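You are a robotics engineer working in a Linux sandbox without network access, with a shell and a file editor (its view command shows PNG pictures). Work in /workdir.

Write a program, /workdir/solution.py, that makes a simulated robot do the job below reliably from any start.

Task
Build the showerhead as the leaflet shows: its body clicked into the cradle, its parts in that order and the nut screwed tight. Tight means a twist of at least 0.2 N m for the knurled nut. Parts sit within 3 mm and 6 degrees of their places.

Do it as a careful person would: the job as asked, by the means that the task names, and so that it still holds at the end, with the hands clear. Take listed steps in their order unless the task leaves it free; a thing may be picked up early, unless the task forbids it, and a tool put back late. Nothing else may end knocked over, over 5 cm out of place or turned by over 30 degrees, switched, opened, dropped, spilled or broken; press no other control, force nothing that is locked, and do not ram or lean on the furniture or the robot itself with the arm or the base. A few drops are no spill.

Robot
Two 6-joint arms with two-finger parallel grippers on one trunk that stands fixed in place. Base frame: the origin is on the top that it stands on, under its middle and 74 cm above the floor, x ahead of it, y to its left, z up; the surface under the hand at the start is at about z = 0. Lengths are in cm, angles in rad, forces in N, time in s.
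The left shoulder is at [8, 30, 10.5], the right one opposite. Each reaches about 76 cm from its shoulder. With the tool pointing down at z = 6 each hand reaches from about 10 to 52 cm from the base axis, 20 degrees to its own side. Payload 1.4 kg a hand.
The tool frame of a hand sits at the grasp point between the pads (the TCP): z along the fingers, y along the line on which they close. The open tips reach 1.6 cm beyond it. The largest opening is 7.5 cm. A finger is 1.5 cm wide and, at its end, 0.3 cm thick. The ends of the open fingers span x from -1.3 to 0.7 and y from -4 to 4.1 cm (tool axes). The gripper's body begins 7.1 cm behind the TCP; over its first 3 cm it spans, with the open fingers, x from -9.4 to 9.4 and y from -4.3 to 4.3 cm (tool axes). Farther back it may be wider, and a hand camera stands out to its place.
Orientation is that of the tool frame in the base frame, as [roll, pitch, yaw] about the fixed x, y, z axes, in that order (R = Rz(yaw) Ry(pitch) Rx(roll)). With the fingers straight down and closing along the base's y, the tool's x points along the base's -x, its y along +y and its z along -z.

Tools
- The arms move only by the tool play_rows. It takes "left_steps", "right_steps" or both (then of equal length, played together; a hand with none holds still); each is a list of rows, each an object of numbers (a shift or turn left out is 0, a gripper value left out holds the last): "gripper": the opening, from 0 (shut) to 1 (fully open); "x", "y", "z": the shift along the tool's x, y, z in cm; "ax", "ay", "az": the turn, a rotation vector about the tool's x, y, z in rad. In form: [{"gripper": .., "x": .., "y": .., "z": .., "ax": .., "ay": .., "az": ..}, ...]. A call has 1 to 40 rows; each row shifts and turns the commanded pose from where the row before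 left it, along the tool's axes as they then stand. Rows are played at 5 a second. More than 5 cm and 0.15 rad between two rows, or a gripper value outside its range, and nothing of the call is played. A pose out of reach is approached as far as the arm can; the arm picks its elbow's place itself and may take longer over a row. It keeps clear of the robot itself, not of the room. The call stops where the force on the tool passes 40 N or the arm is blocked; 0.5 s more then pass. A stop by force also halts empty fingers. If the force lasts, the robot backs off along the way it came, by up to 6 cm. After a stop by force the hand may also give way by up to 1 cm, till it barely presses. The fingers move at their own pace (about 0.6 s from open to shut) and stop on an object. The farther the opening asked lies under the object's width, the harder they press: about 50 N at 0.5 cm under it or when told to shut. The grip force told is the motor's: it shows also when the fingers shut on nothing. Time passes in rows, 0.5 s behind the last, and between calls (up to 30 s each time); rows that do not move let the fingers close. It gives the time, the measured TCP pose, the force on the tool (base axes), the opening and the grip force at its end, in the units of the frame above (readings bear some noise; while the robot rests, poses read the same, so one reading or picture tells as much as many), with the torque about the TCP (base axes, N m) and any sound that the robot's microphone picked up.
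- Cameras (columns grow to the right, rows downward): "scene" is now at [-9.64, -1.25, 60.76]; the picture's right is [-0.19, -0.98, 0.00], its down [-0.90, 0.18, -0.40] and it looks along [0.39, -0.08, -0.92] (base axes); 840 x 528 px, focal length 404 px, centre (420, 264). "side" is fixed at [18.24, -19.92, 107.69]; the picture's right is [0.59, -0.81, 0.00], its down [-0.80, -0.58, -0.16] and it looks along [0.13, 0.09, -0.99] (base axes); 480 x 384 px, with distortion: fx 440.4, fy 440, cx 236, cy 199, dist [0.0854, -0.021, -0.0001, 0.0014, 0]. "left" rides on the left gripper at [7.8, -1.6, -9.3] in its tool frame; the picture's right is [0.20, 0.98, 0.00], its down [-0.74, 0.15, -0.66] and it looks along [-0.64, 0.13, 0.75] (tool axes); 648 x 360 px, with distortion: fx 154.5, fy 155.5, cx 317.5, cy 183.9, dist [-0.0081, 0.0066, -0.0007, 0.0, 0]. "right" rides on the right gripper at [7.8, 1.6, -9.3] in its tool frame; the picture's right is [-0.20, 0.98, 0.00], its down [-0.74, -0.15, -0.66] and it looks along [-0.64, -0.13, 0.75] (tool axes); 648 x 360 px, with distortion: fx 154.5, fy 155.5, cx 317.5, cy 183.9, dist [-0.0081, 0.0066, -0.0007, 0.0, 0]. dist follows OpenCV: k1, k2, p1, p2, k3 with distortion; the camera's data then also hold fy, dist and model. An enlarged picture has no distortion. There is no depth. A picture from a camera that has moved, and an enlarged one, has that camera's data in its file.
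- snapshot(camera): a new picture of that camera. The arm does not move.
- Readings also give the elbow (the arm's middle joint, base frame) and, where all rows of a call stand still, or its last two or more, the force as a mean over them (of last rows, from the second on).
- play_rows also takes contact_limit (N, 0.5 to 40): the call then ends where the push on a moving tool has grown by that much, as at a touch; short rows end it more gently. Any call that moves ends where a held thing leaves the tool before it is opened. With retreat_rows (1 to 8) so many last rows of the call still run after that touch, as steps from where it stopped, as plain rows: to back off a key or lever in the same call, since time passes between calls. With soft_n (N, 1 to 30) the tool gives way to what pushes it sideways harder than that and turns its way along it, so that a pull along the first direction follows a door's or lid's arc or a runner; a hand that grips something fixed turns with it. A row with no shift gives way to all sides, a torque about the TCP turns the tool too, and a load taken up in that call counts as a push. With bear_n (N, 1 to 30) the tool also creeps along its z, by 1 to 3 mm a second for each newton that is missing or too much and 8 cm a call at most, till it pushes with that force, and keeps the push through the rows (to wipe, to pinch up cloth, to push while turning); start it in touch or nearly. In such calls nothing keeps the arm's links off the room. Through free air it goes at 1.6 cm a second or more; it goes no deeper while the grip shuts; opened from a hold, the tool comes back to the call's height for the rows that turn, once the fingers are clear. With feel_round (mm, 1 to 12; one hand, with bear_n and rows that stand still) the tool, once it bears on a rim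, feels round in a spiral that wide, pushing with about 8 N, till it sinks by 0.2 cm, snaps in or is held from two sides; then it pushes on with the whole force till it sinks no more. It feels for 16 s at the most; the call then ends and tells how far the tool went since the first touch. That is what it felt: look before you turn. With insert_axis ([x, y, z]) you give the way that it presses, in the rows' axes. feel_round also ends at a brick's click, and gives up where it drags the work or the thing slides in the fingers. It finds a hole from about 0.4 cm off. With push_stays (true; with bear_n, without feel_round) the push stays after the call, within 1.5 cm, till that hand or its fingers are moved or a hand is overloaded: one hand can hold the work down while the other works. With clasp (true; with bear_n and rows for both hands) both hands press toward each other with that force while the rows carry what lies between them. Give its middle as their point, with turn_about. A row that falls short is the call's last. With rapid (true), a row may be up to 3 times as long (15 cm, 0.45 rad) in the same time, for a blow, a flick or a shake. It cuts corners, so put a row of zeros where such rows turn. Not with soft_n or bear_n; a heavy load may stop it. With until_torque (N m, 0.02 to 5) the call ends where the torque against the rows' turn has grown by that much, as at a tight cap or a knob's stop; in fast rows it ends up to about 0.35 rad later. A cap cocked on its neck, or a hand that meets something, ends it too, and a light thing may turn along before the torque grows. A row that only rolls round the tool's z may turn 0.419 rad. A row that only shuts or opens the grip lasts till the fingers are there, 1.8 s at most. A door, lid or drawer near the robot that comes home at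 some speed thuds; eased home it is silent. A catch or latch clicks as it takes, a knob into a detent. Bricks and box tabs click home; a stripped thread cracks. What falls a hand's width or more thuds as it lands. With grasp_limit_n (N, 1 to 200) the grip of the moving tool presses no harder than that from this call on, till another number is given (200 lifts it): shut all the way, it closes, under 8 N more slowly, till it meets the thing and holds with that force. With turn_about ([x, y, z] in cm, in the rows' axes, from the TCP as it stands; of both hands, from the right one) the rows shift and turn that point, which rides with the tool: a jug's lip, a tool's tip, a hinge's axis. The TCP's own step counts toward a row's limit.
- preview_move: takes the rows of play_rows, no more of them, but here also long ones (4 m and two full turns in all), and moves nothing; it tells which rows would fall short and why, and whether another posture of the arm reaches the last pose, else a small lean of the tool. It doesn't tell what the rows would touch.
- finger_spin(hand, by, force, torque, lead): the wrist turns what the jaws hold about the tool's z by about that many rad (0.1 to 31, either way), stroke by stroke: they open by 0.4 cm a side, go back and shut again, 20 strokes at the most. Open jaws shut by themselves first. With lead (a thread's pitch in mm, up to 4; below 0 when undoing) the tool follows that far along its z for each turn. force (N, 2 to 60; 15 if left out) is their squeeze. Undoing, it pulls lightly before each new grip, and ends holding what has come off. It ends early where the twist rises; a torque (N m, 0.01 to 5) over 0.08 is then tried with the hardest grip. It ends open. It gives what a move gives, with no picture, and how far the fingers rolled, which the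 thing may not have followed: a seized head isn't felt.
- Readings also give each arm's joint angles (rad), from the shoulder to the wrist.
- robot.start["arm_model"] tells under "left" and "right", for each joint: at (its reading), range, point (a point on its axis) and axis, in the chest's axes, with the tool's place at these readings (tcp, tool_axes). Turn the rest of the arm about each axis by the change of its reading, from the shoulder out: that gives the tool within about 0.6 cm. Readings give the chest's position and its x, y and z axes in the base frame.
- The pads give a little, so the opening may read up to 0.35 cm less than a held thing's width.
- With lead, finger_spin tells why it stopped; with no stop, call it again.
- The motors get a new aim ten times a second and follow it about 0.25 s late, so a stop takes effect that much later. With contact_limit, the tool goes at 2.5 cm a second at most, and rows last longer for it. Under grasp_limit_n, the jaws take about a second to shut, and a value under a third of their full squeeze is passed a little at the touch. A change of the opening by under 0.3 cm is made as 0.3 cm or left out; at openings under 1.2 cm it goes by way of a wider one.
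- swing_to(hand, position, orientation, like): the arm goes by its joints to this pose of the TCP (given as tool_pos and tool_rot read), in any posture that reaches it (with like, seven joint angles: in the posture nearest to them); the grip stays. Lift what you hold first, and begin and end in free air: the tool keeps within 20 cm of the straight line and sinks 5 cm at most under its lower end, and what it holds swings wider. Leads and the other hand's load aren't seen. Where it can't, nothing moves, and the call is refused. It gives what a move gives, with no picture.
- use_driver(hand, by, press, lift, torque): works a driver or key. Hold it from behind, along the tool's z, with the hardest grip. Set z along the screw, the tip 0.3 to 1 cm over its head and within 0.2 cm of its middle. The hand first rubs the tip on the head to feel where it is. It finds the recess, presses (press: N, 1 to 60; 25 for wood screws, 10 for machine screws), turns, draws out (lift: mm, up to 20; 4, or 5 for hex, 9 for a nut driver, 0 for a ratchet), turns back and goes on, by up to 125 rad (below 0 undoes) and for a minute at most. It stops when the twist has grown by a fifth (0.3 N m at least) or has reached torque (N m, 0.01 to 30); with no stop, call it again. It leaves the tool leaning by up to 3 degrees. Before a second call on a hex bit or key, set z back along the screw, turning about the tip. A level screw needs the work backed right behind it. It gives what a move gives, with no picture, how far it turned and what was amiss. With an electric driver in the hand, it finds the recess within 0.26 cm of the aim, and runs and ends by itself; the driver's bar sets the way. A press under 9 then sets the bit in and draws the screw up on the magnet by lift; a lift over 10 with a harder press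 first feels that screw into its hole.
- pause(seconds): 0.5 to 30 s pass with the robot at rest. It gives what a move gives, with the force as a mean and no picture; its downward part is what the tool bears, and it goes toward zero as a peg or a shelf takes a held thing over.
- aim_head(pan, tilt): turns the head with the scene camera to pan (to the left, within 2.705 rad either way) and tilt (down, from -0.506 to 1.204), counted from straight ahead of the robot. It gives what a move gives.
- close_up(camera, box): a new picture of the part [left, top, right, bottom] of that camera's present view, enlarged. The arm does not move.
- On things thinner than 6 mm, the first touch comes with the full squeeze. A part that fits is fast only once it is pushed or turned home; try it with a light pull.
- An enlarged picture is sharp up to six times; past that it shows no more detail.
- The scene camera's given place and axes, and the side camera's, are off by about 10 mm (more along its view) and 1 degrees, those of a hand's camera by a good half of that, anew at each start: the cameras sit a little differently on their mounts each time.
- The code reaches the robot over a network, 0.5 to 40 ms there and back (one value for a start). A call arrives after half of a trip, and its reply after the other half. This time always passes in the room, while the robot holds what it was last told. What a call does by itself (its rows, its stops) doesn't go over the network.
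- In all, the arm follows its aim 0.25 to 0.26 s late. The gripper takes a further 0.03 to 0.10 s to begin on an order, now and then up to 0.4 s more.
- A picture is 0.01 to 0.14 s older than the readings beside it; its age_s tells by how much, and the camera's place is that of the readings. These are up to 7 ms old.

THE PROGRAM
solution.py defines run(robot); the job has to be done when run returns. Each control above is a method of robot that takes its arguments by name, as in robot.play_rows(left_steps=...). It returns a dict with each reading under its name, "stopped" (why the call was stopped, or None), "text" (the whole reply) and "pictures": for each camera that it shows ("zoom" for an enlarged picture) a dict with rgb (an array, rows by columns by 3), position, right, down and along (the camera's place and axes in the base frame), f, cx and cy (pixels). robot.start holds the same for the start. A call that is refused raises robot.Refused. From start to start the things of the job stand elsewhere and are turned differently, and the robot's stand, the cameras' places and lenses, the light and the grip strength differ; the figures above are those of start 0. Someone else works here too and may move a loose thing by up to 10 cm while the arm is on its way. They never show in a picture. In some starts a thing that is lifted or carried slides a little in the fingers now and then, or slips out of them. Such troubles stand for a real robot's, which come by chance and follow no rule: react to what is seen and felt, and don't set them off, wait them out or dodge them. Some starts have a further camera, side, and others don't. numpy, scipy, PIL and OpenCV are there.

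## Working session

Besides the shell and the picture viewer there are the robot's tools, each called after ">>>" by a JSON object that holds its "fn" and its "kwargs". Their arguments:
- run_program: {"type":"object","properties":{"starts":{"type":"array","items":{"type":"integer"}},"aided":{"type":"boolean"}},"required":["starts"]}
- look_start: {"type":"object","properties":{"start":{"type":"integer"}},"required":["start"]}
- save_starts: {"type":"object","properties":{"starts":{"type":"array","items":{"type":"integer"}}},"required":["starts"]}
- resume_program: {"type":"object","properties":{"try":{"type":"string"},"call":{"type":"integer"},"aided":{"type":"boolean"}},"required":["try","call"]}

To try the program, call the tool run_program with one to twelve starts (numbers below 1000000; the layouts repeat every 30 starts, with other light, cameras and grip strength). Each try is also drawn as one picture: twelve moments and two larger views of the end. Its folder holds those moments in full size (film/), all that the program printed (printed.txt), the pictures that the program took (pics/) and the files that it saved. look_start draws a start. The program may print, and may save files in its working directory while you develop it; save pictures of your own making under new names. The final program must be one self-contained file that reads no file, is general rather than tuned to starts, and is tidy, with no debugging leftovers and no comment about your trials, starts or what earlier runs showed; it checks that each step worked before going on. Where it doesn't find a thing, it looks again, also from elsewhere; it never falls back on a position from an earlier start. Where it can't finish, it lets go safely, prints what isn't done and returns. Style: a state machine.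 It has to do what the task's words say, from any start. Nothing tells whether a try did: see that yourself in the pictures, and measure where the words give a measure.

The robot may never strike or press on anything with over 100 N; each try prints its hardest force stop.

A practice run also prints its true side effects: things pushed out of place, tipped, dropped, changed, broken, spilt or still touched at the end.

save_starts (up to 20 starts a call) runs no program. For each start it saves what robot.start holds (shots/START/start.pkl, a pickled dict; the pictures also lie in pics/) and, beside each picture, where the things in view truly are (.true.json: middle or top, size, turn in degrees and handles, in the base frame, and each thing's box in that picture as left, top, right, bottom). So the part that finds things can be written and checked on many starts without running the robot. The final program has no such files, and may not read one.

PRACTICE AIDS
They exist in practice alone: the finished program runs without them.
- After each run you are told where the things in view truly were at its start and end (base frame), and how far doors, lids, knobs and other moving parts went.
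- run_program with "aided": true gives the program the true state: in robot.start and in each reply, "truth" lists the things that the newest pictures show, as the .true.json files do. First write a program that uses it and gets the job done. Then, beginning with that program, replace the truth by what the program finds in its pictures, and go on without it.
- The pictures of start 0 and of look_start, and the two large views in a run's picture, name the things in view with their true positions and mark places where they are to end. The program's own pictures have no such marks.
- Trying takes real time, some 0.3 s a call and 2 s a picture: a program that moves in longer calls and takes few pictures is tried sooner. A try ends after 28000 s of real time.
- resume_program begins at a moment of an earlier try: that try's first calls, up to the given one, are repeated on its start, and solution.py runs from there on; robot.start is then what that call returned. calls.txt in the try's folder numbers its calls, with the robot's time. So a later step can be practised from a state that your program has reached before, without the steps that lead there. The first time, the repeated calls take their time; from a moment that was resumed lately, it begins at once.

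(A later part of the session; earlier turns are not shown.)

```bash
cd /workdir; cat src/75_holds.py src/70_survey.py
```

```text
# -------------------------------------------------------- ways to take hold

TILTS = (0.0, 0.15, -0.15, 0.3, -0.3, 0.45, -0.45, 0.6, 0.75)  # about the line on which the fingers close
TURNS = np.arange(32) * PI / 16
PAD = np.array([0.15, 0.0, 1.05])  # where the pads bear, in the tool frame
SPINDLE_TIP = BODY.seat + BODY.TIP
PRESS_OPENING, HOOK_OPENING = 1.3, 4.4
LINE_OF_SIGHT = np.linspace(0.2, 0.8, 8)[:, None] * (7.8, -1.6, -9.3)  # from the fingers to the hand camera


def grip_of(part, tilt, turn=0.0):
    """The tool's pose in the frame of a part that it holds."""
    height = part.pad + 0.55 * (np.cos(tilt) + abs(np.sin(tilt)) - 1)
    return pose(rz(turn) @ ry(-tilt) @ DOWN, height * UP) @ pose(p=-PAD)


def fingertips(tilt):
    """The tool's pose when the ends of its fingers press on the origin."""
    return pose(ry(-tilt) @ DOWN) @ shift(-0.2 - 0.45 * np.sign(tilt), 0, -1.6)


def open_for(part):
    return min(part.width + 2.0, Arm.FULL_OPENING)


def lift_of(part):
    """How far over its place on the bench a part is approached and left."""
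    return 5.5 if part is BODY else 4.0


def stations_at_work(part):
    """Poses that a part passes on its way in, in the frame of its place over the cradle."""
    if part is BODY:
        return [shift(z=z) for z in (5.5, 3.0, BODY.seat)]
    if part is NUT:
        return [flat(0, 0, turn, z) for turn in (0, -1.2) for z in (SPINDLE_TIP + 1.8, SPINDLE_TIP - 0.3)]
    return [shift(z=z) for z in (SPINDLE_TIP + 1.8, 7.0, max(part.seat + 0.15, 5.0))]


@dataclass
class Hold:
    """An arm, its grip on a part, and the part's frame at the place where it is taken or put."""
    cost: float
    arm: Arm
    grip: np.ndarray
    place: np.ndarray

    def tool(self, z=0.0):
        return self.place @ shift(z=z) @ self.grip


class Holds:
    """Weighs the arms, tilts and turns with which a part can be handled."""

    def __init__(self, room):
        self.room = room
        self.arms = []
        self.mishaps = []  # (arm, tool pose) where something went wrong
        self.barred = []  # holds that the robot does not permit

    def costs(self, arm, tools, opening, ignore=()):
        """What it costs to pass through each set of tool poses (last axis); inf if it cannot be done."""
        angles = arm.true_inverse(tools)
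        spare = arm.room(angles).min(-1)
        (gaps, own), possible = np.full((2,) + spare.shape, -1.0), spare > 0.07
        solids = self.room.obstacles(arm, ignore, parked=True)
        if possible.any():
            both = self.room.gaps(arm, angles[possible].reshape(-1, 6), opening, solids)
            gaps[possible], own[possible] = np.reshape(both, (2, -1, tools.shape[-3])).min(-1)
        wrist = np.nan_to_num(angles[..., 0, 4:]) ** 2 @ (1.0, 0.15)
        tilt = np.arccos(np.clip(-tools[..., 0, 2, 2], -1, 1))
        sight = distance_to(solids, apply(tools[..., 0, :, :], LINE_OF_SIGHT * (1, arm.side, 1))).min(-1)
        base = gap_to([Balls(arm.base_ball)], placed(tools[..., 0, :, :], HAND_CAMERA * (1, arm.side, 1, 1)))
        costs = (0.15 / np.clip(spare, 0.07, 0.5) + 0.6 / np.clip(gaps + 0.2, 0.2, 2) + wrist + 3 * tilt ** 2
                 + 1.5 * ramp(sight, 1.5, 0.5) + 2 * ramp(base, 4.0, 0.5) + 3 * ramp(own, 2.5, 0))
        for T in (T for other, T in self.mishaps if other is arm):
            costs += 0.2 + 1.5 * ((norm(tools[..., :3, 3] - T[:3, 3]) < 1.5)
                                  & (abs(tools[..., :3, :3] - T[:3, :3]).max((-1, -2)) < 0.35)).any(-1)
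        for hold in (hold for hold in self.barred if hold.arm is arm):
            costs[abs(tools[..., 0, :, :] - hold.tool()).max((-1, -2)) < 0.01] = np.inf
        return np.where((gaps > 0.08) & (own > -0.3), costs, np.inf)

    def possible(self, hold, part):
        return np.isfinite(self.costs(hold.arm, hold.tool()[None, None], open_for(part), [part])[0])

    def table(self, arm, part, grips, place, stations, opening):
        """For each grip its cost at a place, and the part's frame there; round parts may have any turn."""
        frames = place @ pose(rz(np.zeros(1) if part is BODY else TURNS))
        tools = frames[:, None] @ np.array(stations) @ np.array(grips)[:, None, None]
        costs = self.costs(arm, tools, opening, [part])
        return costs.min(1), frames[costs.argmin(1)]

    def on_bench(self, arm, part, grips, place):
        return self.table(arm, part, grips, place, [shift(z=z) for z in (0, 1.5, lift_of(part))], open_for(part))

    def at_work(self, arm, part, grips):
        return self.table(arm, part, grips, self.room.places[CRADLE], stations_at_work(part), part.width + 0.5)

    def grips(self, part):
        """All grips on a part and what speaks against each: a handle droops least along the
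        line on which the fingers close, and is hidden under the hand."""
        if part is BODY:
            grips = np.array([grip_of(part, tilt, turn) for tilt in TILTS for turn in TURNS])
            return grips, grips[:, 0, 0] ** 2 * np.where(grips[:, 0, 0] > 0, 0.6, 1.5)
        return np.array([grip_of(part, tilt) for tilt in TILTS]), 0.0

    def direct(self, part, place):
        """The best hold that serves both at the part's place and at the cradle."""
        (grips, drawbacks), holds = self.grips(part), []
        for arm in self.arms:
            costs, frames = self.on_bench(arm, part, grips, place)
            costs = costs + drawbacks + self.at_work(arm, part, grips)[0]
            holds.append(Hold(costs.min(), arm, grips[costs.argmin()], frames[costs.argmin()]))
        return min(holds, key=lambda hold: hold.cost)

    def free_spots(self, part):
        """Poses on the bench round the cradle where a part can be put down for a moment."""
        cradle = self.room.places[CRADLE]
        solids = self.room.obstacles(None, [part], parked=True) + [Balls(MAST_FOOT)]
        spots = np.array([flat(*apply(cradle, (x, y, 0))[:2], heading(cradle) + turn)
                          for x, y in patch(-22, 35, -19, 19, 4.75)
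                          for turn in (TURNS[::4] if part is BODY else [0])])
        balls = placed(spots, np.concatenate(balls_of(part)))
        return spots[(gap_to(solids, balls) > 3.0) & self.room.on_bench(balls[..., :3]).all(1)]

    def via(self, part, place, takers):
        """The best first hold and spot from which the part can then go in directly.
        takers are (arm, grips, their costs, the part's frames) where it is now."""
        best = Hold(np.inf, None, None, None), None
        spots = self.free_spots(part)
        detours = (norm(spots[:, :3, 3] - place[:3, 3]) + norm(spots[:, :3, 3] - self.room.places[CRADLE][:3, 3])) / 40
        tried = 0
        for index in detours.argsort():
            options = [(costs + self.on_bench(arm, part, grips, spots[index])[0], arm, grips, frames)
                       for arm, grips, costs, frames in takers if len(grips)]
            for costs, arm, grips, frames in options:
                if costs.min() + detours[index] < best[0].cost:
                    tried += 1
                    cost = costs.min() + detours[index] + self.direct(part, spots[index]).cost
                    if cost < best[0].cost:
                        best = Hold(cost, arm, grips[costs.argmin()], frames[costs.argmin()]), spots[index]
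            if tried > 25 and best[1] is not None:
                break
        return best

    def choose(self, part, place):
        """The hold to take a part with, and the spot to put it on first, if any."""
        direct = self.direct(part, place)
        if direct.cost < 9:
            return direct, None
        (grips, drawbacks), takers = self.grips(part), []
        for arm in self.arms:
            costs, frames = self.on_bench(arm, part, grips, place)
            good = np.isfinite(costs)
            takers.append((arm, grips[good], (costs + drawbacks)[good], frames[good]))
        hold, spot = self.via(part, place, takers)
        return (hold, spot) if hold.cost - 6 < direct.cost else (direct, None)

    def hook(self, place):
        """The best way to hook one finger into the body's cup, and the shift that draws it nearer."""
        best = Hold(np.inf, None, None, None), None
        fixed = solids_of(CRADLE, self.room.places[CRADLE]) + solids_of(LEAFLET, self.room.places[LEAFLET])
        for arm, tilt, side, veer, length in itertools.product(
                self.arms, (0.6, 0.75, 0.87, 1.0), (-1, 1), np.linspace(-0.6, 0.6, 5), (17, 23)):
            frame = flat(*place[:2, 3], np.arctan2(*(place[:3, 3] - arm.origin)[1::-1]))
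            grip = (pose(ry(-tilt) @ rz(side * PI / 2) @ DOWN, (-3.0, 0, BODY.RIM - 0.85))
                    @ shift(-0.2, side * HOOK_OPENING / 2, -1.6))
            pull = frame[:3, :3] @ rz(veer) @ (-length, 0, 0)
            frames = pose(p=np.array([3 * UP, 0 * UP, pull / 2, pull])) @ frame
            gap = gap_to(fixed, placed(frames, balls_of(BODY)[0])).min()
            cost = (self.costs(arm, (frames @ grip)[None], HOOK_OPENING, STEPS)[0] + abs(veer) + 3 * ramp(gap, 4, 0)
                    + 2 * ramp(norm((frames[-1, :3, 3] - arm.origin)[:2]), 56, 64))
            if cost < best[0].cost:
                best = Hold(cost, arm, grip, frame), pull
        return best

    def presser(self, part, present):
        """The best way to put the fingertips on a part on the spindle; rather with the present arm."""
        grips, top, holds = np.array([fingertips(tilt) for tilt in TILTS]), part.seat + part.height, []
        for arm in self.arms:
            costs, frames = self.table(arm, part, grips, self.room.places[CRADLE],
                                       [shift(z=z) for z in (SPINDLE_TIP + 1.8, 6.5, top)], PRESS_OPENING)
            costs += 2 * (arm is not present)
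            holds.append(Hold(costs.min(), arm, grips[costs.argmin()], frames[costs.argmin()]))
        return min(holds, key=lambda hold: hold.cost)

    def screwer(self):
        """The best hold for the nut, framed at the start of a stroke, and the stroke's length."""
        frames, best = self.room.places[CRADLE] @ pose(rz(TURNS)), (Hold(np.inf, None, None, None), 0)
        stations = np.array([shift(z=z) for z in (NUT.seat, SPINDLE_TIP + 1.0)])
        for arm, tilt in itertools.product(self.arms, TILTS):
            grip = grip_of(NUT, tilt)
            costs = self.costs(arm, frames[:, None] @ stations @ grip, open_for(NUT), [NUT])
            for steps in range(3, 16):
                worst = np.max([np.roll(costs, back) for back in range(steps + 1)], 0) + 40 / steps + 8 * abs(tilt)
                if worst.min() < best[0].cost:
                    best = Hold(worst.min(), arm, grip, frames[worst.argmin()]), TURNS[steps]
        return best


# ---------------------------------------------------------- finding things

def cloud(T, points):
    """Points in frame T as spheres without size."""
    return np.c_[apply(T, points), np.zeros(len(points))]


class Survey:
    """Finds the cradle, the leaflet, the wall and the loose parts."""

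    PATCH = 16.0
    MESH = 0.06  # the strainer's face is marked more than this, the filter's less

    def __init__(self, rig, room):
        self.rig, self.room, self.head = rig, room, Head(rig)
        self.cells = self.unseen = np.zeros((0, 3))
        self.fallen = None  # a part that has slipped out of the fingers

    def panorama(self):
        return [self.head.turn(pan, 1.1) for pan in (0, -1.2, 1.2)]

    def best_in(self, views, thing, reach, yaws):
        score, T = max((view.spot(thing, (30, 0), reach, yaws, count=1)[0] for view in views), key=lambda m: m[0])
        if score < 0.4:
            raise Setback(f"the {thing.name} is not in sight")
        return T

    def find_cradle(self):
        cradle = self.head.calibrate(self.best_in(self.panorama(), CRADLE, 40, np.arange(24) * PI / 24))
        self.head.face(apply(cradle, (CRADLE.MIDDLE, 0, 0)))
        view = self.head.look(apply(cradle, corners(CRADLE.LO - 2, CRADLE.HI + 4)))

        def pegs(T):
            spots = [np.c_[annulus(0, 1.1) + (CRADLE.PEG, y), np.full(len(annulus(0, 1.1)), 2.6)]
                     for y in (-CRADLE.PEG, CRADLE.PEG)]
            grey = view.sample(view.rgb, view.project(apply(T, np.array(spots)))).mean(-1)
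            return (grey.std(1) / grey.mean(1)).min()

        self.room.places[CRADLE] = max(cradle, cradle @ flat(2 * CRADLE.MIDDLE, 0, PI), key=pegs)

    def find_leaflet(self):
        """Finds the leaflet's stand, and the wall where the bench ends behind it."""
        views, cradle = self.panorama(), self.room.places[CRADLE]
        stand = self.best_in(views, LEAFLET, 55, np.arange(72) * PI / 36)
        self.head.face(stand[:3, 3])
        view = self.head.look(apply(stand, corners((-25, -14, 0), (25, 0, 13))))
        stand = self.room.places[LEAFLET] = view.fit(LEAFLET, stand, [1.5, 1.5, 0, 0, 0, 0.08], 2.0).pose
        behind = cradle if apply(inv(cradle), stand[:3, 3])[1] > 0 else cradle @ flat(0, 0, PI)
        back = apply(inv(behind) @ stand, [(-21, LEAFLET.BACK, 0), (21, LEAFLET.BACK, 0)])[:, 1].max()
        strips = np.stack(np.meshgrid(np.arange(-60, 60.0), back + np.arange(0, 10, 0.5), [0]), -1)[:, :, 0]
        bench = np.max([view.tinted(apply(behind, strips), "bench") for view in views], 0).mean(1)
        wall = back + 0.5 * (bench > 0.5 * bench[0]).sum()
        self.room.walls = [solid(behind, [(0, -1, 0)], [(0, wall, 0)])]
        cells = np.insert(patch(-25, 90, -75, 75, 4.0), 2, 0, 1)
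        within = cdist(cells, [arm.origin for arm in self.rig.arms]).min(1) < 80
        self.cells = cells[within & (self.room.walls[0].distance(cells) > 0)
                           & (solids_of(LEAFLET, stand)[0].distance(cells) > 0)]
        green = np.max([view.tinted(self.cells[:, None] + ring(1.0), "bench").min(1) for view in views], 0) > 0.5
        inside = Delaunay(self.cells[green, :2]).find_simplex(self.cells[:, None, :2] + ring(4.0)[:, :2]) >= 0
        self.cells, self.room.bench = self.cells[inside.any(1)], self.cells[inside.all(1)]

    def mask(self, view, sought):
        """Leaves out the fixtures and the known parts other than the one that is sought."""
        view.hide(cloud(self.room.places[LEAFLET], [LEAFLET.face(x, z) for x in (-21, 21) for z in (0, 26.5)]))
        for arm in self.rig.arms:
            view.hide(cloud(shift(*arm.origin[:2]), corners(*BASE_PLATE)), 0.3)
            view.hide(np.array([[*arm.origin[:2], z, 4.0] for z in (3, 11)]))
        for part in set(STEPS) & set(self.room.places) - {sought}:
            for balls in balls_of(part):
                view.hide(placed(self.room.places[part], balls))
        return view

    def lookouts(self, camera, points):
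        """Postures with room to spare from which a hand camera sees these points."""
        arm, angles = camera.arm, camera.lookouts(points)
        if not len(angles):
            return angles
        return angles[self.room.clearance(arm, angles, arm.FULL_OPENING, BODY.TIP) > self.room.MARGIN]

    def reach(self, arm, angles):
        """Whether the arm got to a posture."""
        try:
            arm.travel(self.room.route(arm, angles))
        except Setback:
            return False
        return True

    def calibrate(self, camera):
        """Whether an arm's errors could be learnt from its camera's views of the cradle."""
        cradle, misses = self.room.places[CRADLE], 0
        lookouts = self.lookouts(camera, apply(cradle, corners(CRADLE.LO, CRADLE.HI)))
        while len(lookouts) and len(camera.sightings) < 9 and misses < 7:
            best = camera.most_telling(lookouts)
            if self.reach(camera.arm, lookouts[best]):
                self.rig.call("pause", seconds=0.5)
                view, fit = camera.sight_cradle(cradle, 5.0 if len(camera.sightings) < 3 else 2.0)
                if fit.share > 0.55:
                    camera.learn(view, fit, cradle)
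                else:
                    misses += 1
            else:
                misses += 2
            lookouts = np.delete(lookouts, best, 0)
        self.park(camera.arm)
        return len(camera.sightings) >= 5

    def ground(self, part):
        """The tint of what a part may lie on."""
        return "ground" if part is self.fallen else "bench"

    def examine(self, camera, part, guess):
        """A close look at what may be a part: how sure it is, and the part's pose."""
        view = self.mask(camera.look_round(guess, part.radius + 2.5, part.height), part)
        score, T = view.spot(part, guess[:2, 3], 1.5, z=guess[2, 3], count=1, ground=self.ground(part))[0]
        T = T @ flat(0, 0, heading(guess))
        fit = (view.fit_aslant(part, [guess, T]) if part is self.fallen
               else view.fit(part, T, [0.5, 0.5, 0.15, 0.005, 0.005, 0], 0.7))
        T = fit.pose
        if part in (STRAINER, FILTER) and (view.marks(T) > self.MESH) != (part is STRAINER):
            score = 0.0
        return np.sqrt(score) * fit.share, T

    def aim_handle(self, camera, T, span):
        """The body's pose with its handle's direction found within span of the guess."""
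        ends = ring(21.0, 2.0, 60)[abs(wrap(np.arange(60) * PI / 30)) < span + 0.2]
        view = camera.look(apply(T, np.r_[ring(BODY.radius), ends]))
        turn, score = view.handle_yaw(T, np.arange(-span, span, 0.01))
        return score, T @ flat(0, 0, turn)

    def scan(self, camera, parts, centre, reach):
        """Looks for parts near a place, notes those it finds and gives the view."""
        view = camera.look_round(shift(*centre[:2]), 1.4 * reach + 5, 5.0)
        for part in parts:
            z = 1.0 if part is self.fallen else 0.0
            for score, guess in self.mask(view, part).spot(part, centre, reach, z=z, ground=self.ground(part)):
                if score > 0.2:
                    sureness, T = self.examine(camera, part, guess)
                    if sureness > 0.55 and part is BODY:
                        sureness, T = self.aim_handle(camera, T, PI)
                        sureness += 0.2
                    if sureness > 0.55:
                        self.room.places[part] = T
                        break
        return view

    def missing(self, parts):
        return [part for part in parts if part not in self.room.places]

    def sweep(self, parts):
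        """Scans patch after patch of the bench that has not been seen yet."""
        left = self.unseen
        while len(left) and self.missing(parts):
            near = abs(left[:, None, :2] - left[None, :, :2]).max(-1) <= self.PATCH
            best = (near.sum(1) / (30 + norm(left - self.room.places[CRADLE][:3, 3]))).argmax()
            self.head.face(left[best])
            view = self.scan(self.head, self.missing(parts), left[best], self.PATCH + 2)
            around = view.project(self.unseen[:, None] + ring(4.0, count=6))
            seen = ((view.sample(view.open, around) > 0.5).all(1)
                    & (abs(self.unseen - left[best]).max(1) <= self.PATCH))
            self.unseen, left = self.unseen[~seen], left[~near[best]]

    def search(self, parts):
        """Finds parts anywhere, with the arms moved aside this way and that."""
        self.unseen = self.cells
        for attempt in range(4):
            if not self.missing(parts) or not len(self.unseen):
                break
            if attempt:
                for arm in self.rig.arms:
                    self.stand_aside(arm, self.unseen)
            self.sweep(parts)

    def relocate(self, camera, part, last):
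        """Whether a part shows at or near its last place."""
        self.room.places.pop(part, None)
        self.scan(camera, [part], last[:3, 3], 12.0)
        return part in self.room.places

    def peer(self, camera, part, near):
        """Looks for a part with a hand camera, first where the head could not see."""
        hidden = cdist(self.cells, np.r_[self.unseen, [near]]).min(1) < 3
        cells = self.cells[(norm(self.cells - near) * np.where(hidden, 0.3, 1)).argsort()]
        for _ in range(12):
            if part in self.room.places or not len(cells):
                break
            lookouts = self.lookouts(camera, cells[0] + ring(8.0))
            ways = norm((lookouts - camera.arm.angles) * LEVERS)
            if len(lookouts) and self.reach(camera.arm, lookouts[ways.argmin()]):
                self.scan(camera, [part], cells[0], 12.0)
            cells = cells[norm(cells - cells[0]) > 11]
        self.park(camera.arm)

    def locate(self, part, hand_cameras):
        """Whether a loose part is found, near its last place or anywhere. If the last place
        is hidden from the head, it is kept for the hand camera to check."""
        last = self.room.places.get(part)
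        if last is not None:
            view = self.mask(self.head.face(last[:3, 3]), part)
            around = np.r_[ring(part.radius + 1), ring(part.radius + 1, part.height)]
            hidden = view.sample(view.open, view.project(apply(last, around))).min() < 0.5
            if not self.relocate(self.head, part, last) and hidden:
                self.room.places[part] = last
        self.search([part])
        for camera in hand_cameras:
            if part not in self.room.places:
                self.peer(camera, part, (self.room.places[CRADLE] if last is None else last)[:3, 3])
        return part in self.room.places

    def stand_aside(self, arm, points):
        """Parks an arm where it hides and overhangs as few of these points as it can."""
        postures = np.array([(swivel, lift, elbow, min(-0.2, -0.3 - lift - elbow), 0, 0)
                             for swivel in np.linspace(-2.4, 2.4, 25)
                             for lift in (-0.7, -0.35, 0, 0.3) for elbow in (-0.5, -0.15, 0.2, 0.5)])
        gaps = self.room.clearance(arm, postures, arm.FULL_OPENING, BODY.TIP)
        compact = norm((arm.forward(postures)[:, :3, 3] - arm.origin)[:, :2]) < 38
        postures = postures[compact & (arm.room(postures) > 0.1) & (gaps > self.room.MARGIN + 0.5)]
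        if not len(postures) or not len(points):
            return
        balls = np.concatenate(link_balls(*arm.chain(postures)[:4]) + [
            placed(arm.forward(postures), np.r_[GRIPPER, [(0, 0, -2, 4)]])], 1)
        eye = self.head.pose[:3, 3]
        growth = eye[2] / np.maximum(eye[2] - balls[..., 2:3], 5)
        shadows = (balls - np.r_[eye, 0]) * growth + np.r_[eye, 0]
        costs = np.array([(cdist(shadow[:, :2], points[:, :2]) < shadow[:, 3:] + 3).any(0).mean()
                          + 0.5 * (cdist(above[:, :2], points[:, :2]) < above[:, 3:] + 8).any(0).mean()
                          for shadow, above in zip(shadows, balls)])
        costs += 0.0003 * norm((postures - arm.angles) * LEVERS)
        for posture in postures[costs.argsort()[:3]]:
            if self.reach(arm, posture):
                break

    def park(self, arm):
        """Takes an arm away from the work."""
        cradle = self.room.places[CRADLE][:3, 3]
        work = self.cells[(norm(self.cells - cradle) < 30) | (abs(self.cells[:, 1]) < 20) & (self.cells[:, 0] < 35)]
        loose = [T[:3, 3] + ring(5.0) for thing, T in self.room.places.items() if thing in STEPS]
        self.stand_aside(arm, np.concatenate([work] + loose))
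```

```bash
cd /workdir; cat src/40_vision.py src/65_cameras.py
```

```text
# ------------------------------------------------------------------ vision

BENCH_COLOUR, BENCH_LEVEL = np.array([0.82, 1.0, 0.90]), 165


def ramp(x, zero, one):
    return np.clip((x - zero) / (one - zero), 0, 1)


def tint_of(rgb, tint, white):
    """How much balanced colours are of the named tint, from 0 to 1. They are clipped at white."""
    r, g, b = np.moveaxis(rgb, -1, 0)
    total = r + g + b + 30
    green, warm, red = (g - 0.6 * r - 0.4 * b) / total, (r - b) / total, (r - g) / total
    if tint == "bench":
        return ramp(green, 0.014, 0.032) * ramp(abs(warm + 0.03), 0.12, 0.07)
    if tint == "wood":
        blown = ramp(g / white, 0.93, 0.97) * ramp(r / white, 0.9, 0.94)
        return np.maximum(ramp(red, 0.01, 0.04) * ramp(warm, 0.05, 0.1), blown)
    if tint == "ground":
        return np.maximum(tint_of(rgb, "bench", white), tint_of(rgb, "wood", white))
    if tint == "orange":
        return ramp(red + np.maximum(total / white - 1.88, 0) / 7, 0.1, 0.15) * ramp(warm, 0.15, 0.2)
    if tint == "blue":
        return ramp(warm, -0.09, -0.16)
    if tint == "bluish":
        return ramp((b - g) / total, 0.025, 0.05)
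    if tint == "gold":
        return ramp((g - b) / total, 0.14, 0.21) * ramp(red, 0.17, 0.13)
    neutral = ramp(green, 0.032, 0.014) * ramp(abs(warm), 0.11, 0.07)
    if tint == "dark":
        return neutral * ramp(total, 400, 300)
    others = {"metal": "gold", "paper": "wood"}
    return np.maximum(neutral, tint_of(rgb, others[tint], white)) if tint in others else neutral


# Colour differences that mark a tint's edge whatever the shadows do.
EDGE_SIGNALS = {"wood": (1, -1, 0), "orange": (1, -1, 0), "gold": (0.5, 0.5, -1),
                "blue": (-0.5, -0.5, 1), "bluish": (-0.3, -0.7, 1)}


def white_balance(picture):
    """Channel gains that give the bench its known colour and tone down a glaring picture."""
    rgb = cv2.blur(picture["rgb"], (5, 5))[::3, ::3].reshape(-1, 3).astype(np.float32) + 1
    rgb = rgb[(rgb[:, 1] > 60) & (rgb[:, 1] < 235)]
    chroma = rgb / rgb[:, 1:2]
    bench = chroma[chroma[:, 0] + chroma[:, 2] < 1.84]
    for _ in range(3):
        colour = np.median(bench if len(bench) else [BENCH_COLOUR], 0)
        bench = chroma[norm(chroma - colour) < 0.05]
    level = np.median(np.r_[rgb[norm(chroma - colour) < 0.05, 1], BENCH_LEVEL])
    return (BENCH_COLOUR / colour * min(BENCH_LEVEL / level, 1)).astype(np.float32)


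@dataclass
class Fit:
    """A thing's pose as one picture shows it."""
    pose: np.ndarray
    share: float  # of its visible outline that was found
    information: np.ndarray  # on small motions in the thing's frame, without the prior


class View:
    """An undistorted picture and the camera's pose in the world."""

    def __init__(self, picture, camera, gains):
        self.rgb = cv2.GaussianBlur(picture["rgb"].astype(np.float32), (0, 0), 0.8) * gains
        self.camera, self.f, self.white = camera, picture["f"], 255 * gains[1]
        self.centre = np.array([picture["cx"], picture["cy"]]) - 0.5
        self.open = np.ones(self.rgb.shape[:2], np.float32)

    def project(self, points):
        local = apply(inv(self.camera), points)
        pixels = self.centre + self.f * local[..., :2] / np.maximum(local[..., 2:], 1.0)
        return np.where(local[..., 2:] > 1.0, pixels, -1e4)

    def scale(self, point):
        """Pixels to the centimetre at a point."""
        return self.f / max(apply(inv(self.camera), point)[2], 1.0)

    def sample(self, image, pixels):
        pixels = np.atleast_2d(np.clip(pixels, -1e4, 1e4).astype(np.float32))
        return cv2.remap(image, pixels.reshape(len(pixels), -1, 2), None, cv2.INTER_LINEAR).reshape(
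            pixels.shape[:-1] + image.shape[2:])

    def hide(self, balls, margin=0.0):
        """Leave out what lies behind the hull of these spheres (x, y, z, radius)."""
        depth = apply(inv(self.camera), balls[:, :3])[:, 2]
        ahead = depth > np.maximum(1.2 * balls[:, 3], 1.0)
        if ahead.any():
            radii = self.f * (balls[ahead, 3] + margin) / depth[ahead]
            rims = self.project(balls[ahead, :3])[:, None] + radii[:, None, None] * ring(1.0)[:, :2]
            cv2.fillConvexPoly(self.open, cv2.convexHull(rims.reshape(-1, 2).astype(np.int32)), 0)

    def tinted(self, points, tint, unseen=0.0):
        """The tint at world points; unseen where they are hidden or out of the picture."""
        pixels = self.project(points)
        seen = self.sample(self.open, pixels)
        return seen * tint_of(self.sample(self.rgb, pixels), tint, self.white) + (1 - seen) * unseen

    def spot(self, thing, centre, reach, yaws=(0.0,), z=0.0, count=3, ground="bench"):
        """The best matches (score, pose) of a level thing within reach of centre, on a ground of that tint."""
        layers = thing.layers()
        size = max(norm(points).max() for *_, points in layers)
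        cell = 0.25 if size < 10 else 0.5
        border, half = int(size / cell) + 1, int(reach / cell)
        line = np.arange(-half - border, half + border + 1) * cell
        grid = np.stack(np.meshgrid(line + centre[0], line + centre[1], [z]), -1)[:, :, 0]
        scores = np.ones((len(yaws),) + grid.shape[:2], np.float32)
        for height, tint, points in layers:
            tint, unseen = (ground, 0.6) if tint == "bench" else (tint, 0.1)
            layer = self.tinted(grid + height * UP, tint, unseen).astype(np.float32)
            for score, yaw in zip(scores, yaws):
                kernel = np.zeros((2 * border + 1,) * 2, np.float32)
                columns, rows = np.rint(points @ rz(yaw)[:2, :2].T / cell).astype(int).T + border
                kernel[rows, columns] = 1
                score *= cv2.filter2D(layer, -1, kernel / kernel.sum())
        inner = np.s_[border:-border, border:-border]
        grid, best, turn = grid[inner], scores.max(0)[inner], scores.argmax(0)[inner]
        matches = []
        for _ in range(count):
            at = np.unravel_index(best.argmax(), best.shape)
            matches.append((float(best[at]), flat(*grid[at][:2], yaws[turn[at]], z)))
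            best[norm(grid - grid[at]) < max(size, 3.0)] = 0
        return matches

    def _seek_edges(self, pixels, normals, reach, tint):
        """How far along each normal the tint's edge lies; NaN where there is none."""
        gap, steps = 6, int(2 * reach) + 1
        line = np.arange(-steps - gap, steps + gap + 1) / 2
        where = pixels[:, None] + line[:, None] * normals[:, None]
        colours, seen = self.sample(self.rgb, where), self.sample(self.open, where) > 0.99
        change = colours[:, gap - 1:-gap - 1] - colours[:, gap + 1:1 - gap]
        slope = change @ np.float32(EDGE_SIGNALS[tint]) if tint in EDGE_SIGNALS else norm(change)
        inside = tint_of(colours, tint, self.white)
        before, behind = inside[:, :-2 * gap], inside[:, 2 * gap:]
        worth = np.sqrt(np.maximum(slope, 0)) * before * (1.2 - behind) * (slope > 2.5) * (before > 0.4)
        worth *= seen[:, :-2 * gap] * seen[:, 2 * gap:] * np.exp(-0.5 * (line[gap:-gap] / reach) ** 2)
        peaks = worth[:, 1:-1] * (slope[:, 1:-1] >= slope[:, :-2]) * (slope[:, 1:-1] > slope[:, 2:])
        rows, at = np.arange(len(pixels)), peaks.argmax(1)
        a, b, c = (slope[rows, at + i] for i in range(3))
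        offsets = (at + 1 - steps + 0.5 * (a - c) / np.minimum(a - 2 * b + c, -1e-6)) / 2
        return np.where(peaks[rows, at] > 0, offsets, np.nan), behind[rows, at + 1] < 0.6

    def fit(self, thing, guess, spread, reach, frame=None):
        """Fits a thing's outline. spread is the guess's doubt (shift and turn, in frame or
        else in the thing's own), reach how far off (cm) the edges are first looked for."""
        frame = guess if frame is None else frame
        motion, prior = np.zeros(6), np.diag(1 / np.maximum(spread, 1e-5) ** 2)

        def moved(x):
            return frame @ nudge(x) @ inv(frame) @ guess

        for shrink in (1, 0.7, 0.45, 0.3, 0.15, 0.1):
            T = moved(motion)
            span = np.clip(reach * shrink * self.scale(T[:3, 3]), 2.5, 60)
            found = []
            for points, along, out, tint in thing.outline(apply(inv(T), self.camera[:3, 3])):
                pixels, ahead, outside = (self.project(apply(T, points + 0.01 * d)) for d in (0, along, out))
                normals = unit(ahead - pixels)[:, ::-1] * (-1, 1)
                normals *= np.sign(((outside - pixels) * normals).sum(1))[:, None]
                found.append((points, pixels, normals, *self._seek_edges(pixels, normals, span, tint)))
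            points, pixels, normals, offsets, clean = map(np.concatenate, zip(*found))
            hit = np.isfinite(offsets)
            errors, J = jacobian(lambda x: ((self.project(apply(moved(x), points)) - pixels)
                                            * normals).sum(1)[hit] - offsets[hit], motion)
            step, tolerance = np.zeros(6), max(0.6, span / 5)
            for widen in (3, 2, 1, 1, 1):
                misfit = (errors + J @ step) / (tolerance * widen)
                weighted = J.T * np.where(clean[hit], 1, 0.4) / (2 * tolerance * (1 + misfit ** 2)) ** 2
                step = -np.linalg.solve(weighted @ J + prior, weighted @ errors + prior @ motion)
            motion = motion + step
        close = abs(errors + J @ step) < max(1.2, 0.04 * self.scale(T[:3, 3]) + 0.001 * self.f)
        visible = max((self.sample(self.open, pixels) > 0.99).sum(), 0.3 * len(hit))
        return Fit(moved(motion), (close * np.where(clean[hit], 1, 0.7)).sum() / visible, weighted @ J)

    def fit_aslant(self, part, guesses):
        """Fits a part that may lie on or against something else."""
        top = shift(z=part.profile[-1][1])
        leans = [top @ pose(rot(axis)) @ inv(top) for axis in ring(0.3, count=6)]
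        starts = guesses + [guesses[-1] @ lean for lean in leans]
        for reach in (1.5, 0.6):
            best = max((self.fit(part, T, [1, 1, 1, 0.15, 0.15, 0], reach, T @ top) for T in starts),
                       key=lambda fit: fit.share)
            starts = [best.pose]
        return best

    def marks(self, T):
        """How strongly the far half of a disc's face is marked by a mesh, or by a groove in glare."""
        ways = ring(1.0, count=48)
        ways = ways[ways @ apply(inv(T), self.camera[:3, 3]) < 0]
        pixels = self.project(apply(T, np.linspace(1.15, 2.7, 70)[:, None] * ways[:, None] + 0.85 * UP))
        grey = self.sample(self.rgb, pixels).mean(-1)
        dips = 1 - (grey + 5) / (cv2.morphologyEx(grey, cv2.MORPH_CLOSE, np.ones((1, 11))) + 5)
        return np.percentile((dips * self.sample(self.open, pixels)).max(1), 60)

    def handle_yaw(self, T, turns):
        """The turn about z that lays the body's handle on its bright streak, and the score."""
        start, end, height, radius = BODY.HANDLE
        x = np.linspace(start + 2, end - 3, 16)[:, None, None]
        scores = []
        for turn in turns:
            turned = T @ flat(0, 0, turn)
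            eye = apply(inv(turned), self.camera[:3, 3]) - height * UP
            slant = np.arctan2(eye[1], eye[2])
            angles = slant / 2 + np.linspace(-0.65, 0.65, 7)
            streak = radius * np.c_[0 * angles, np.sin(angles), np.cos(angles)]
            beside = np.outer([-2.4, -1.8, 1.8, 2.4], [0, np.cos(slant), -np.sin(slant)])
            on, off = (self.tinted(apply(turned, x * (1, 0, 0) + height * UP + offsets), "grey", 0.4).mean()
                       for offsets in (streak, beside))
            scores.append(on * (1 - off))
        scores = np.array(scores)
        best = (scores > 0.93 * scores.max()) & (abs(wrap(turns - turns[scores.argmax()])) < 0.2)
        return np.angle(np.exp(1j * turns[best]).sum()), scores.max()


# ----------------------------------------------------------------- cameras

@dataclass
class Sighting:
    """The cradle as one picture shows it."""
    state: tuple  # what the camera's pose follows from
    relative: np.ndarray  # the cradle's pose in the camera's frame
    weight: np.ndarray  # turns its misfit into standard deviations

    @classmethod
    def of(cls, state, view, fit, unsteadiness):
        """unsteadiness is the part of the camera's shift and turn that no model explains."""
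        relative = inv(view.camera) @ fit.pose
        _, J = jacobian(lambda x: unnudge(inv(relative) @ nudge(x) @ relative), np.zeros(6))
        doubt = np.linalg.inv(fit.information + 1e-3 * np.eye(6)) + J * np.repeat(unsteadiness, 3) ** 2 @ J.T
        return cls(state, relative, np.linalg.inv(np.linalg.cholesky(doubt)))

    def misfit(self, camera, cradle):
        return self.weight @ unnudge(inv(self.relative) @ inv(camera) @ cradle)


def adjust(misfits, prior, spread):
    """Robust least squares. misfits(x) has a row for each sighting; gives x and its covariance."""
    x = np.zeros(len(prior))
    for tolerance in (1e3, 30, 10, 5, 5, 5):
        errors, J = jacobian(lambda x: misfits(prior + x * spread), x, 1e-4)
        weights = 1 / (1 + (norm(errors) / tolerance) ** 2)
        errors, J = (errors * weights[:, None]).ravel(), (J * weights[:, None, None]).reshape(-1, len(x))
        covariance = np.linalg.inv(J.T @ J + np.eye(len(x)))
        x = x - covariance @ (J.T @ errors + x)
    return prior + x * spread, covariance * np.outer(spread, spread)


def given_pose(picture):
    axes = np.stack([picture["right"], picture["down"], picture["along"]], 1)
    return pose(Rotation.from_matrix(axes).as_matrix(), picture["position"])


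class Camera:
    """Takes enlarged pictures of places in the world."""

    MASK_MARGIN = 0.0

    def __init__(self, rig, name):
        picture = rig.robot.start["pictures"][name]
        self.rig, self.name = rig, name
        self.size = np.array(picture["rgb"].shape[1::-1])
        self.f, self.centre = picture["f"], np.array([picture["cx"], picture["cy"]])
        self.gains = white_balance(picture)

    def pixels(self, camera, points):
        local = apply(inv(camera), points)
        return self.centre + self.f * local[..., :2] / np.maximum(local[..., 2:], 1.0)

    def picture(self, box):
        return self.rig.call("close_up", camera=self.name, box=[int(edge) for edge in box])["pictures"]["zoom"]

    def look(self, points=None):
        """A view that takes in these points, or all there is; the robot's own parts are left out."""
        box = (0, 0, *self.size)
        if points is not None:
            pixels = self.pixels(self.pose, points)
            low = np.clip(pixels.min(0) - 6, 0, self.size - 40)
            box = (*low, *np.clip(pixels.max(0) + 6, low + 40, self.size))
        picture = self.picture(box)
        self.note(given_pose(picture))
        view = View(picture, self.pose, self.gains)
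        for balls in [MAST, MAST_FOOT] + [group for arm in self.rig.arms for group in arm.balls()]:
            view.hide(balls, self.MASK_MARGIN)
        return view

    def look_round(self, T, radius, height):
        return self.look(apply(shift(*T[:3, 3]), np.r_[ring(radius), ring(radius, height)]))

    def sight_cradle(self, guess, doubt):
        """Finds the cradle's board within doubt (cm) of a guess."""
        view = self.look(apply(guess, corners(CRADLE.LO - (doubt + 1, doubt + 1, 0), CRADLE.HI + doubt + 1)))
        _, T = view.spot(CRADLE, guess[:2, 3], doubt, heading(guess) + np.linspace(-0.03, 0.03, 9) * doubt, count=1)[0]
        return view, view.fit(CRADLE, T, [2, 2, 2, 0.1, 0.1, 0.1], 2.2)


class Head(Camera):
    """The scene camera."""

    MASK_MARGIN = 0.3
    PIVOT = np.array([-14.0, 0.0, 61.0])

    def __init__(self, rig):
        super().__init__(rig, "scene")
        self.given, self.seat = given_pose(rig.robot.start["pictures"]["scene"]), np.zeros(6)

    @property
    def pose(self):
        return self.given @ nudge(self.seat)

    def note(self, given):
        self.given = given

    def turn(self, pan, tilt):
        self.rig.call("aim_head", pan=float(np.clip(pan, -2.7, 2.7)), tilt=float(np.clip(tilt, -0.5, 1.2)))
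        return self.look()

    def face(self, point, pan=0.0, tilt=0.0):
        x, y, z = point - self.PIVOT
        return self.turn(np.arctan2(y, x) + pan, np.arctan2(-z, np.hypot(x, y)) + tilt)

    def calibrate(self, cradle):
        """Learns how the camera sits from views of the cradle, and gives the cradle's pose."""
        sightings = []
        for pan, tilt in ((0, 0), (0.8, 0), (-0.8, 0), (0.4, -0.25), (-0.4, -0.25)):
            self.face(apply(cradle, (CRADLE.MIDDLE, 0, 0)), pan, tilt)
            view, fit = self.sight_cradle(cradle, 4.0)
            if fit.share > 0.5:
                sightings.append(Sighting.of((self.given,), view, fit, (0.03, 0.0007)))
        if len(sightings) < 3:
            raise Setback("the head camera does not see the cradle well")
        x, _ = adjust(lambda x: np.array([s.misfit(s.state[0] @ nudge(x[:6]), flat(*x[6:])) for s in sightings]),
                      np.r_[np.zeros(6), cradle[:2, 3], heading(cradle)],
                      np.array([0.8, 0.8, 1.5, 0.02, 0.02, 0.02, 10, 10, 1]))
        self.seat = x[:6]
        return flat(*x[6:])


class HandCamera(Camera):
    """The camera on a gripper. Its views of the cradle teach the arm's true model."""

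    MASK_MARGIN = 0.12
    UNSTEADINESS = (0.035, 0.001)

    def __init__(self, rig, arm):
        super().__init__(rig, arm.hand)
        self.arm, self.sightings = arm, []
        self.covariance = np.diag(arm.SPREAD ** 2)
        rig.call("pause", seconds=1.5)
        self.mount = inv(arm.read_pose(arm.reply)) @ given_pose(self.picture((0, 0, *self.size)))

    def pose_at(self, angles, slack, errors):
        return self.arm.true_pose(angles, slack, errors) @ self.mount @ nudge(errors[self.arm.SEAT])

    @property
    def pose(self):
        return self.pose_at(self.arm.angles, self.arm.slack, self.arm.errors)

    def note(self, given):
        self.arm.observe(given @ inv(self.mount))

    def learn(self, view, fit, cradle):
        arm = self.arm
        self.sightings.append(Sighting.of((arm.angles, arm.slack), view, fit, self.UNSTEADINESS))
        angles, slack = map(np.array, zip(*(s.state for s in self.sightings)))
        arm.errors, self.covariance = adjust(
            lambda errors: np.array([s.misfit(camera, cradle) for s, camera
                                     in zip(self.sightings, self.pose_at(angles, slack, errors))]),
            arm.PRIOR, arm.SPREAD)

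    def cradle_here(self, cradle, hidden):
        """The cradle's pose as the arm's model has it just here; hidden are spheres in the way."""
        view = self.look(apply(cradle, corners(CRADLE.LO - 1, CRADLE.HI + 1)))
        for balls in hidden:
            view.hide(balls, 0.2)
        fit = view.fit(CRADLE, cradle, [0.1, 0.1, 0.1, 0.003, 0.003, 0.003], 0.5, cradle @ shift(z=8))
        return fit.pose if fit.share > 0.4 else cradle

    def lookouts(self, points, count=4000):
        """Joint angles from which all these points show, clear of the fingers."""
        arm, random, middle = self.arm, np.random.default_rng(1), points.mean(0)
        places = middle + random.uniform((-14, -14, 10), (14, 14, 20), (count, 3))
        yaw, tilt, roll = random.uniform((-1.7, -0.4, -0.45), (1.7, 0.7, 0.45), (count, 3)).T
        bearing = np.arctan2(*(middle - arm.origin)[1::-1])
        angles = arm.true_inverse(pose(rz(bearing) @ ry(-tilt) @ rx(roll) @ rz(yaw) @ DOWN, places))
        angles = angles[arm.room(angles) > 0.12]
        cameras = self.pose_at(angles, 0.0, arm.errors)
        pixels = self.pixels(cameras, points) / self.size
        framed = ((pixels > (0.12, 0.06)) & (pixels < (0.88, 0.66))).all((1, 2))
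        return angles[framed & (norm(cameras[:, :3, 3] - middle) < 30)]

    def most_telling(self, lookouts):
        """The index of the lookout whose view would teach most."""
        errors = self.arm.errors
        here = inv(self.pose_at(lookouts, 0.0, errors))
        _, J = jacobian(lambda x: unnudge(here @ self.pose_at(lookouts, 0.0, x)), errors)
        J = J / np.repeat(self.UNSTEADINESS, 3)[:, None] / 2
        return np.linalg.slogdet(np.eye(6) + J @ self.covariance @ J.swapaxes(1, 2))[1].argmax()
```

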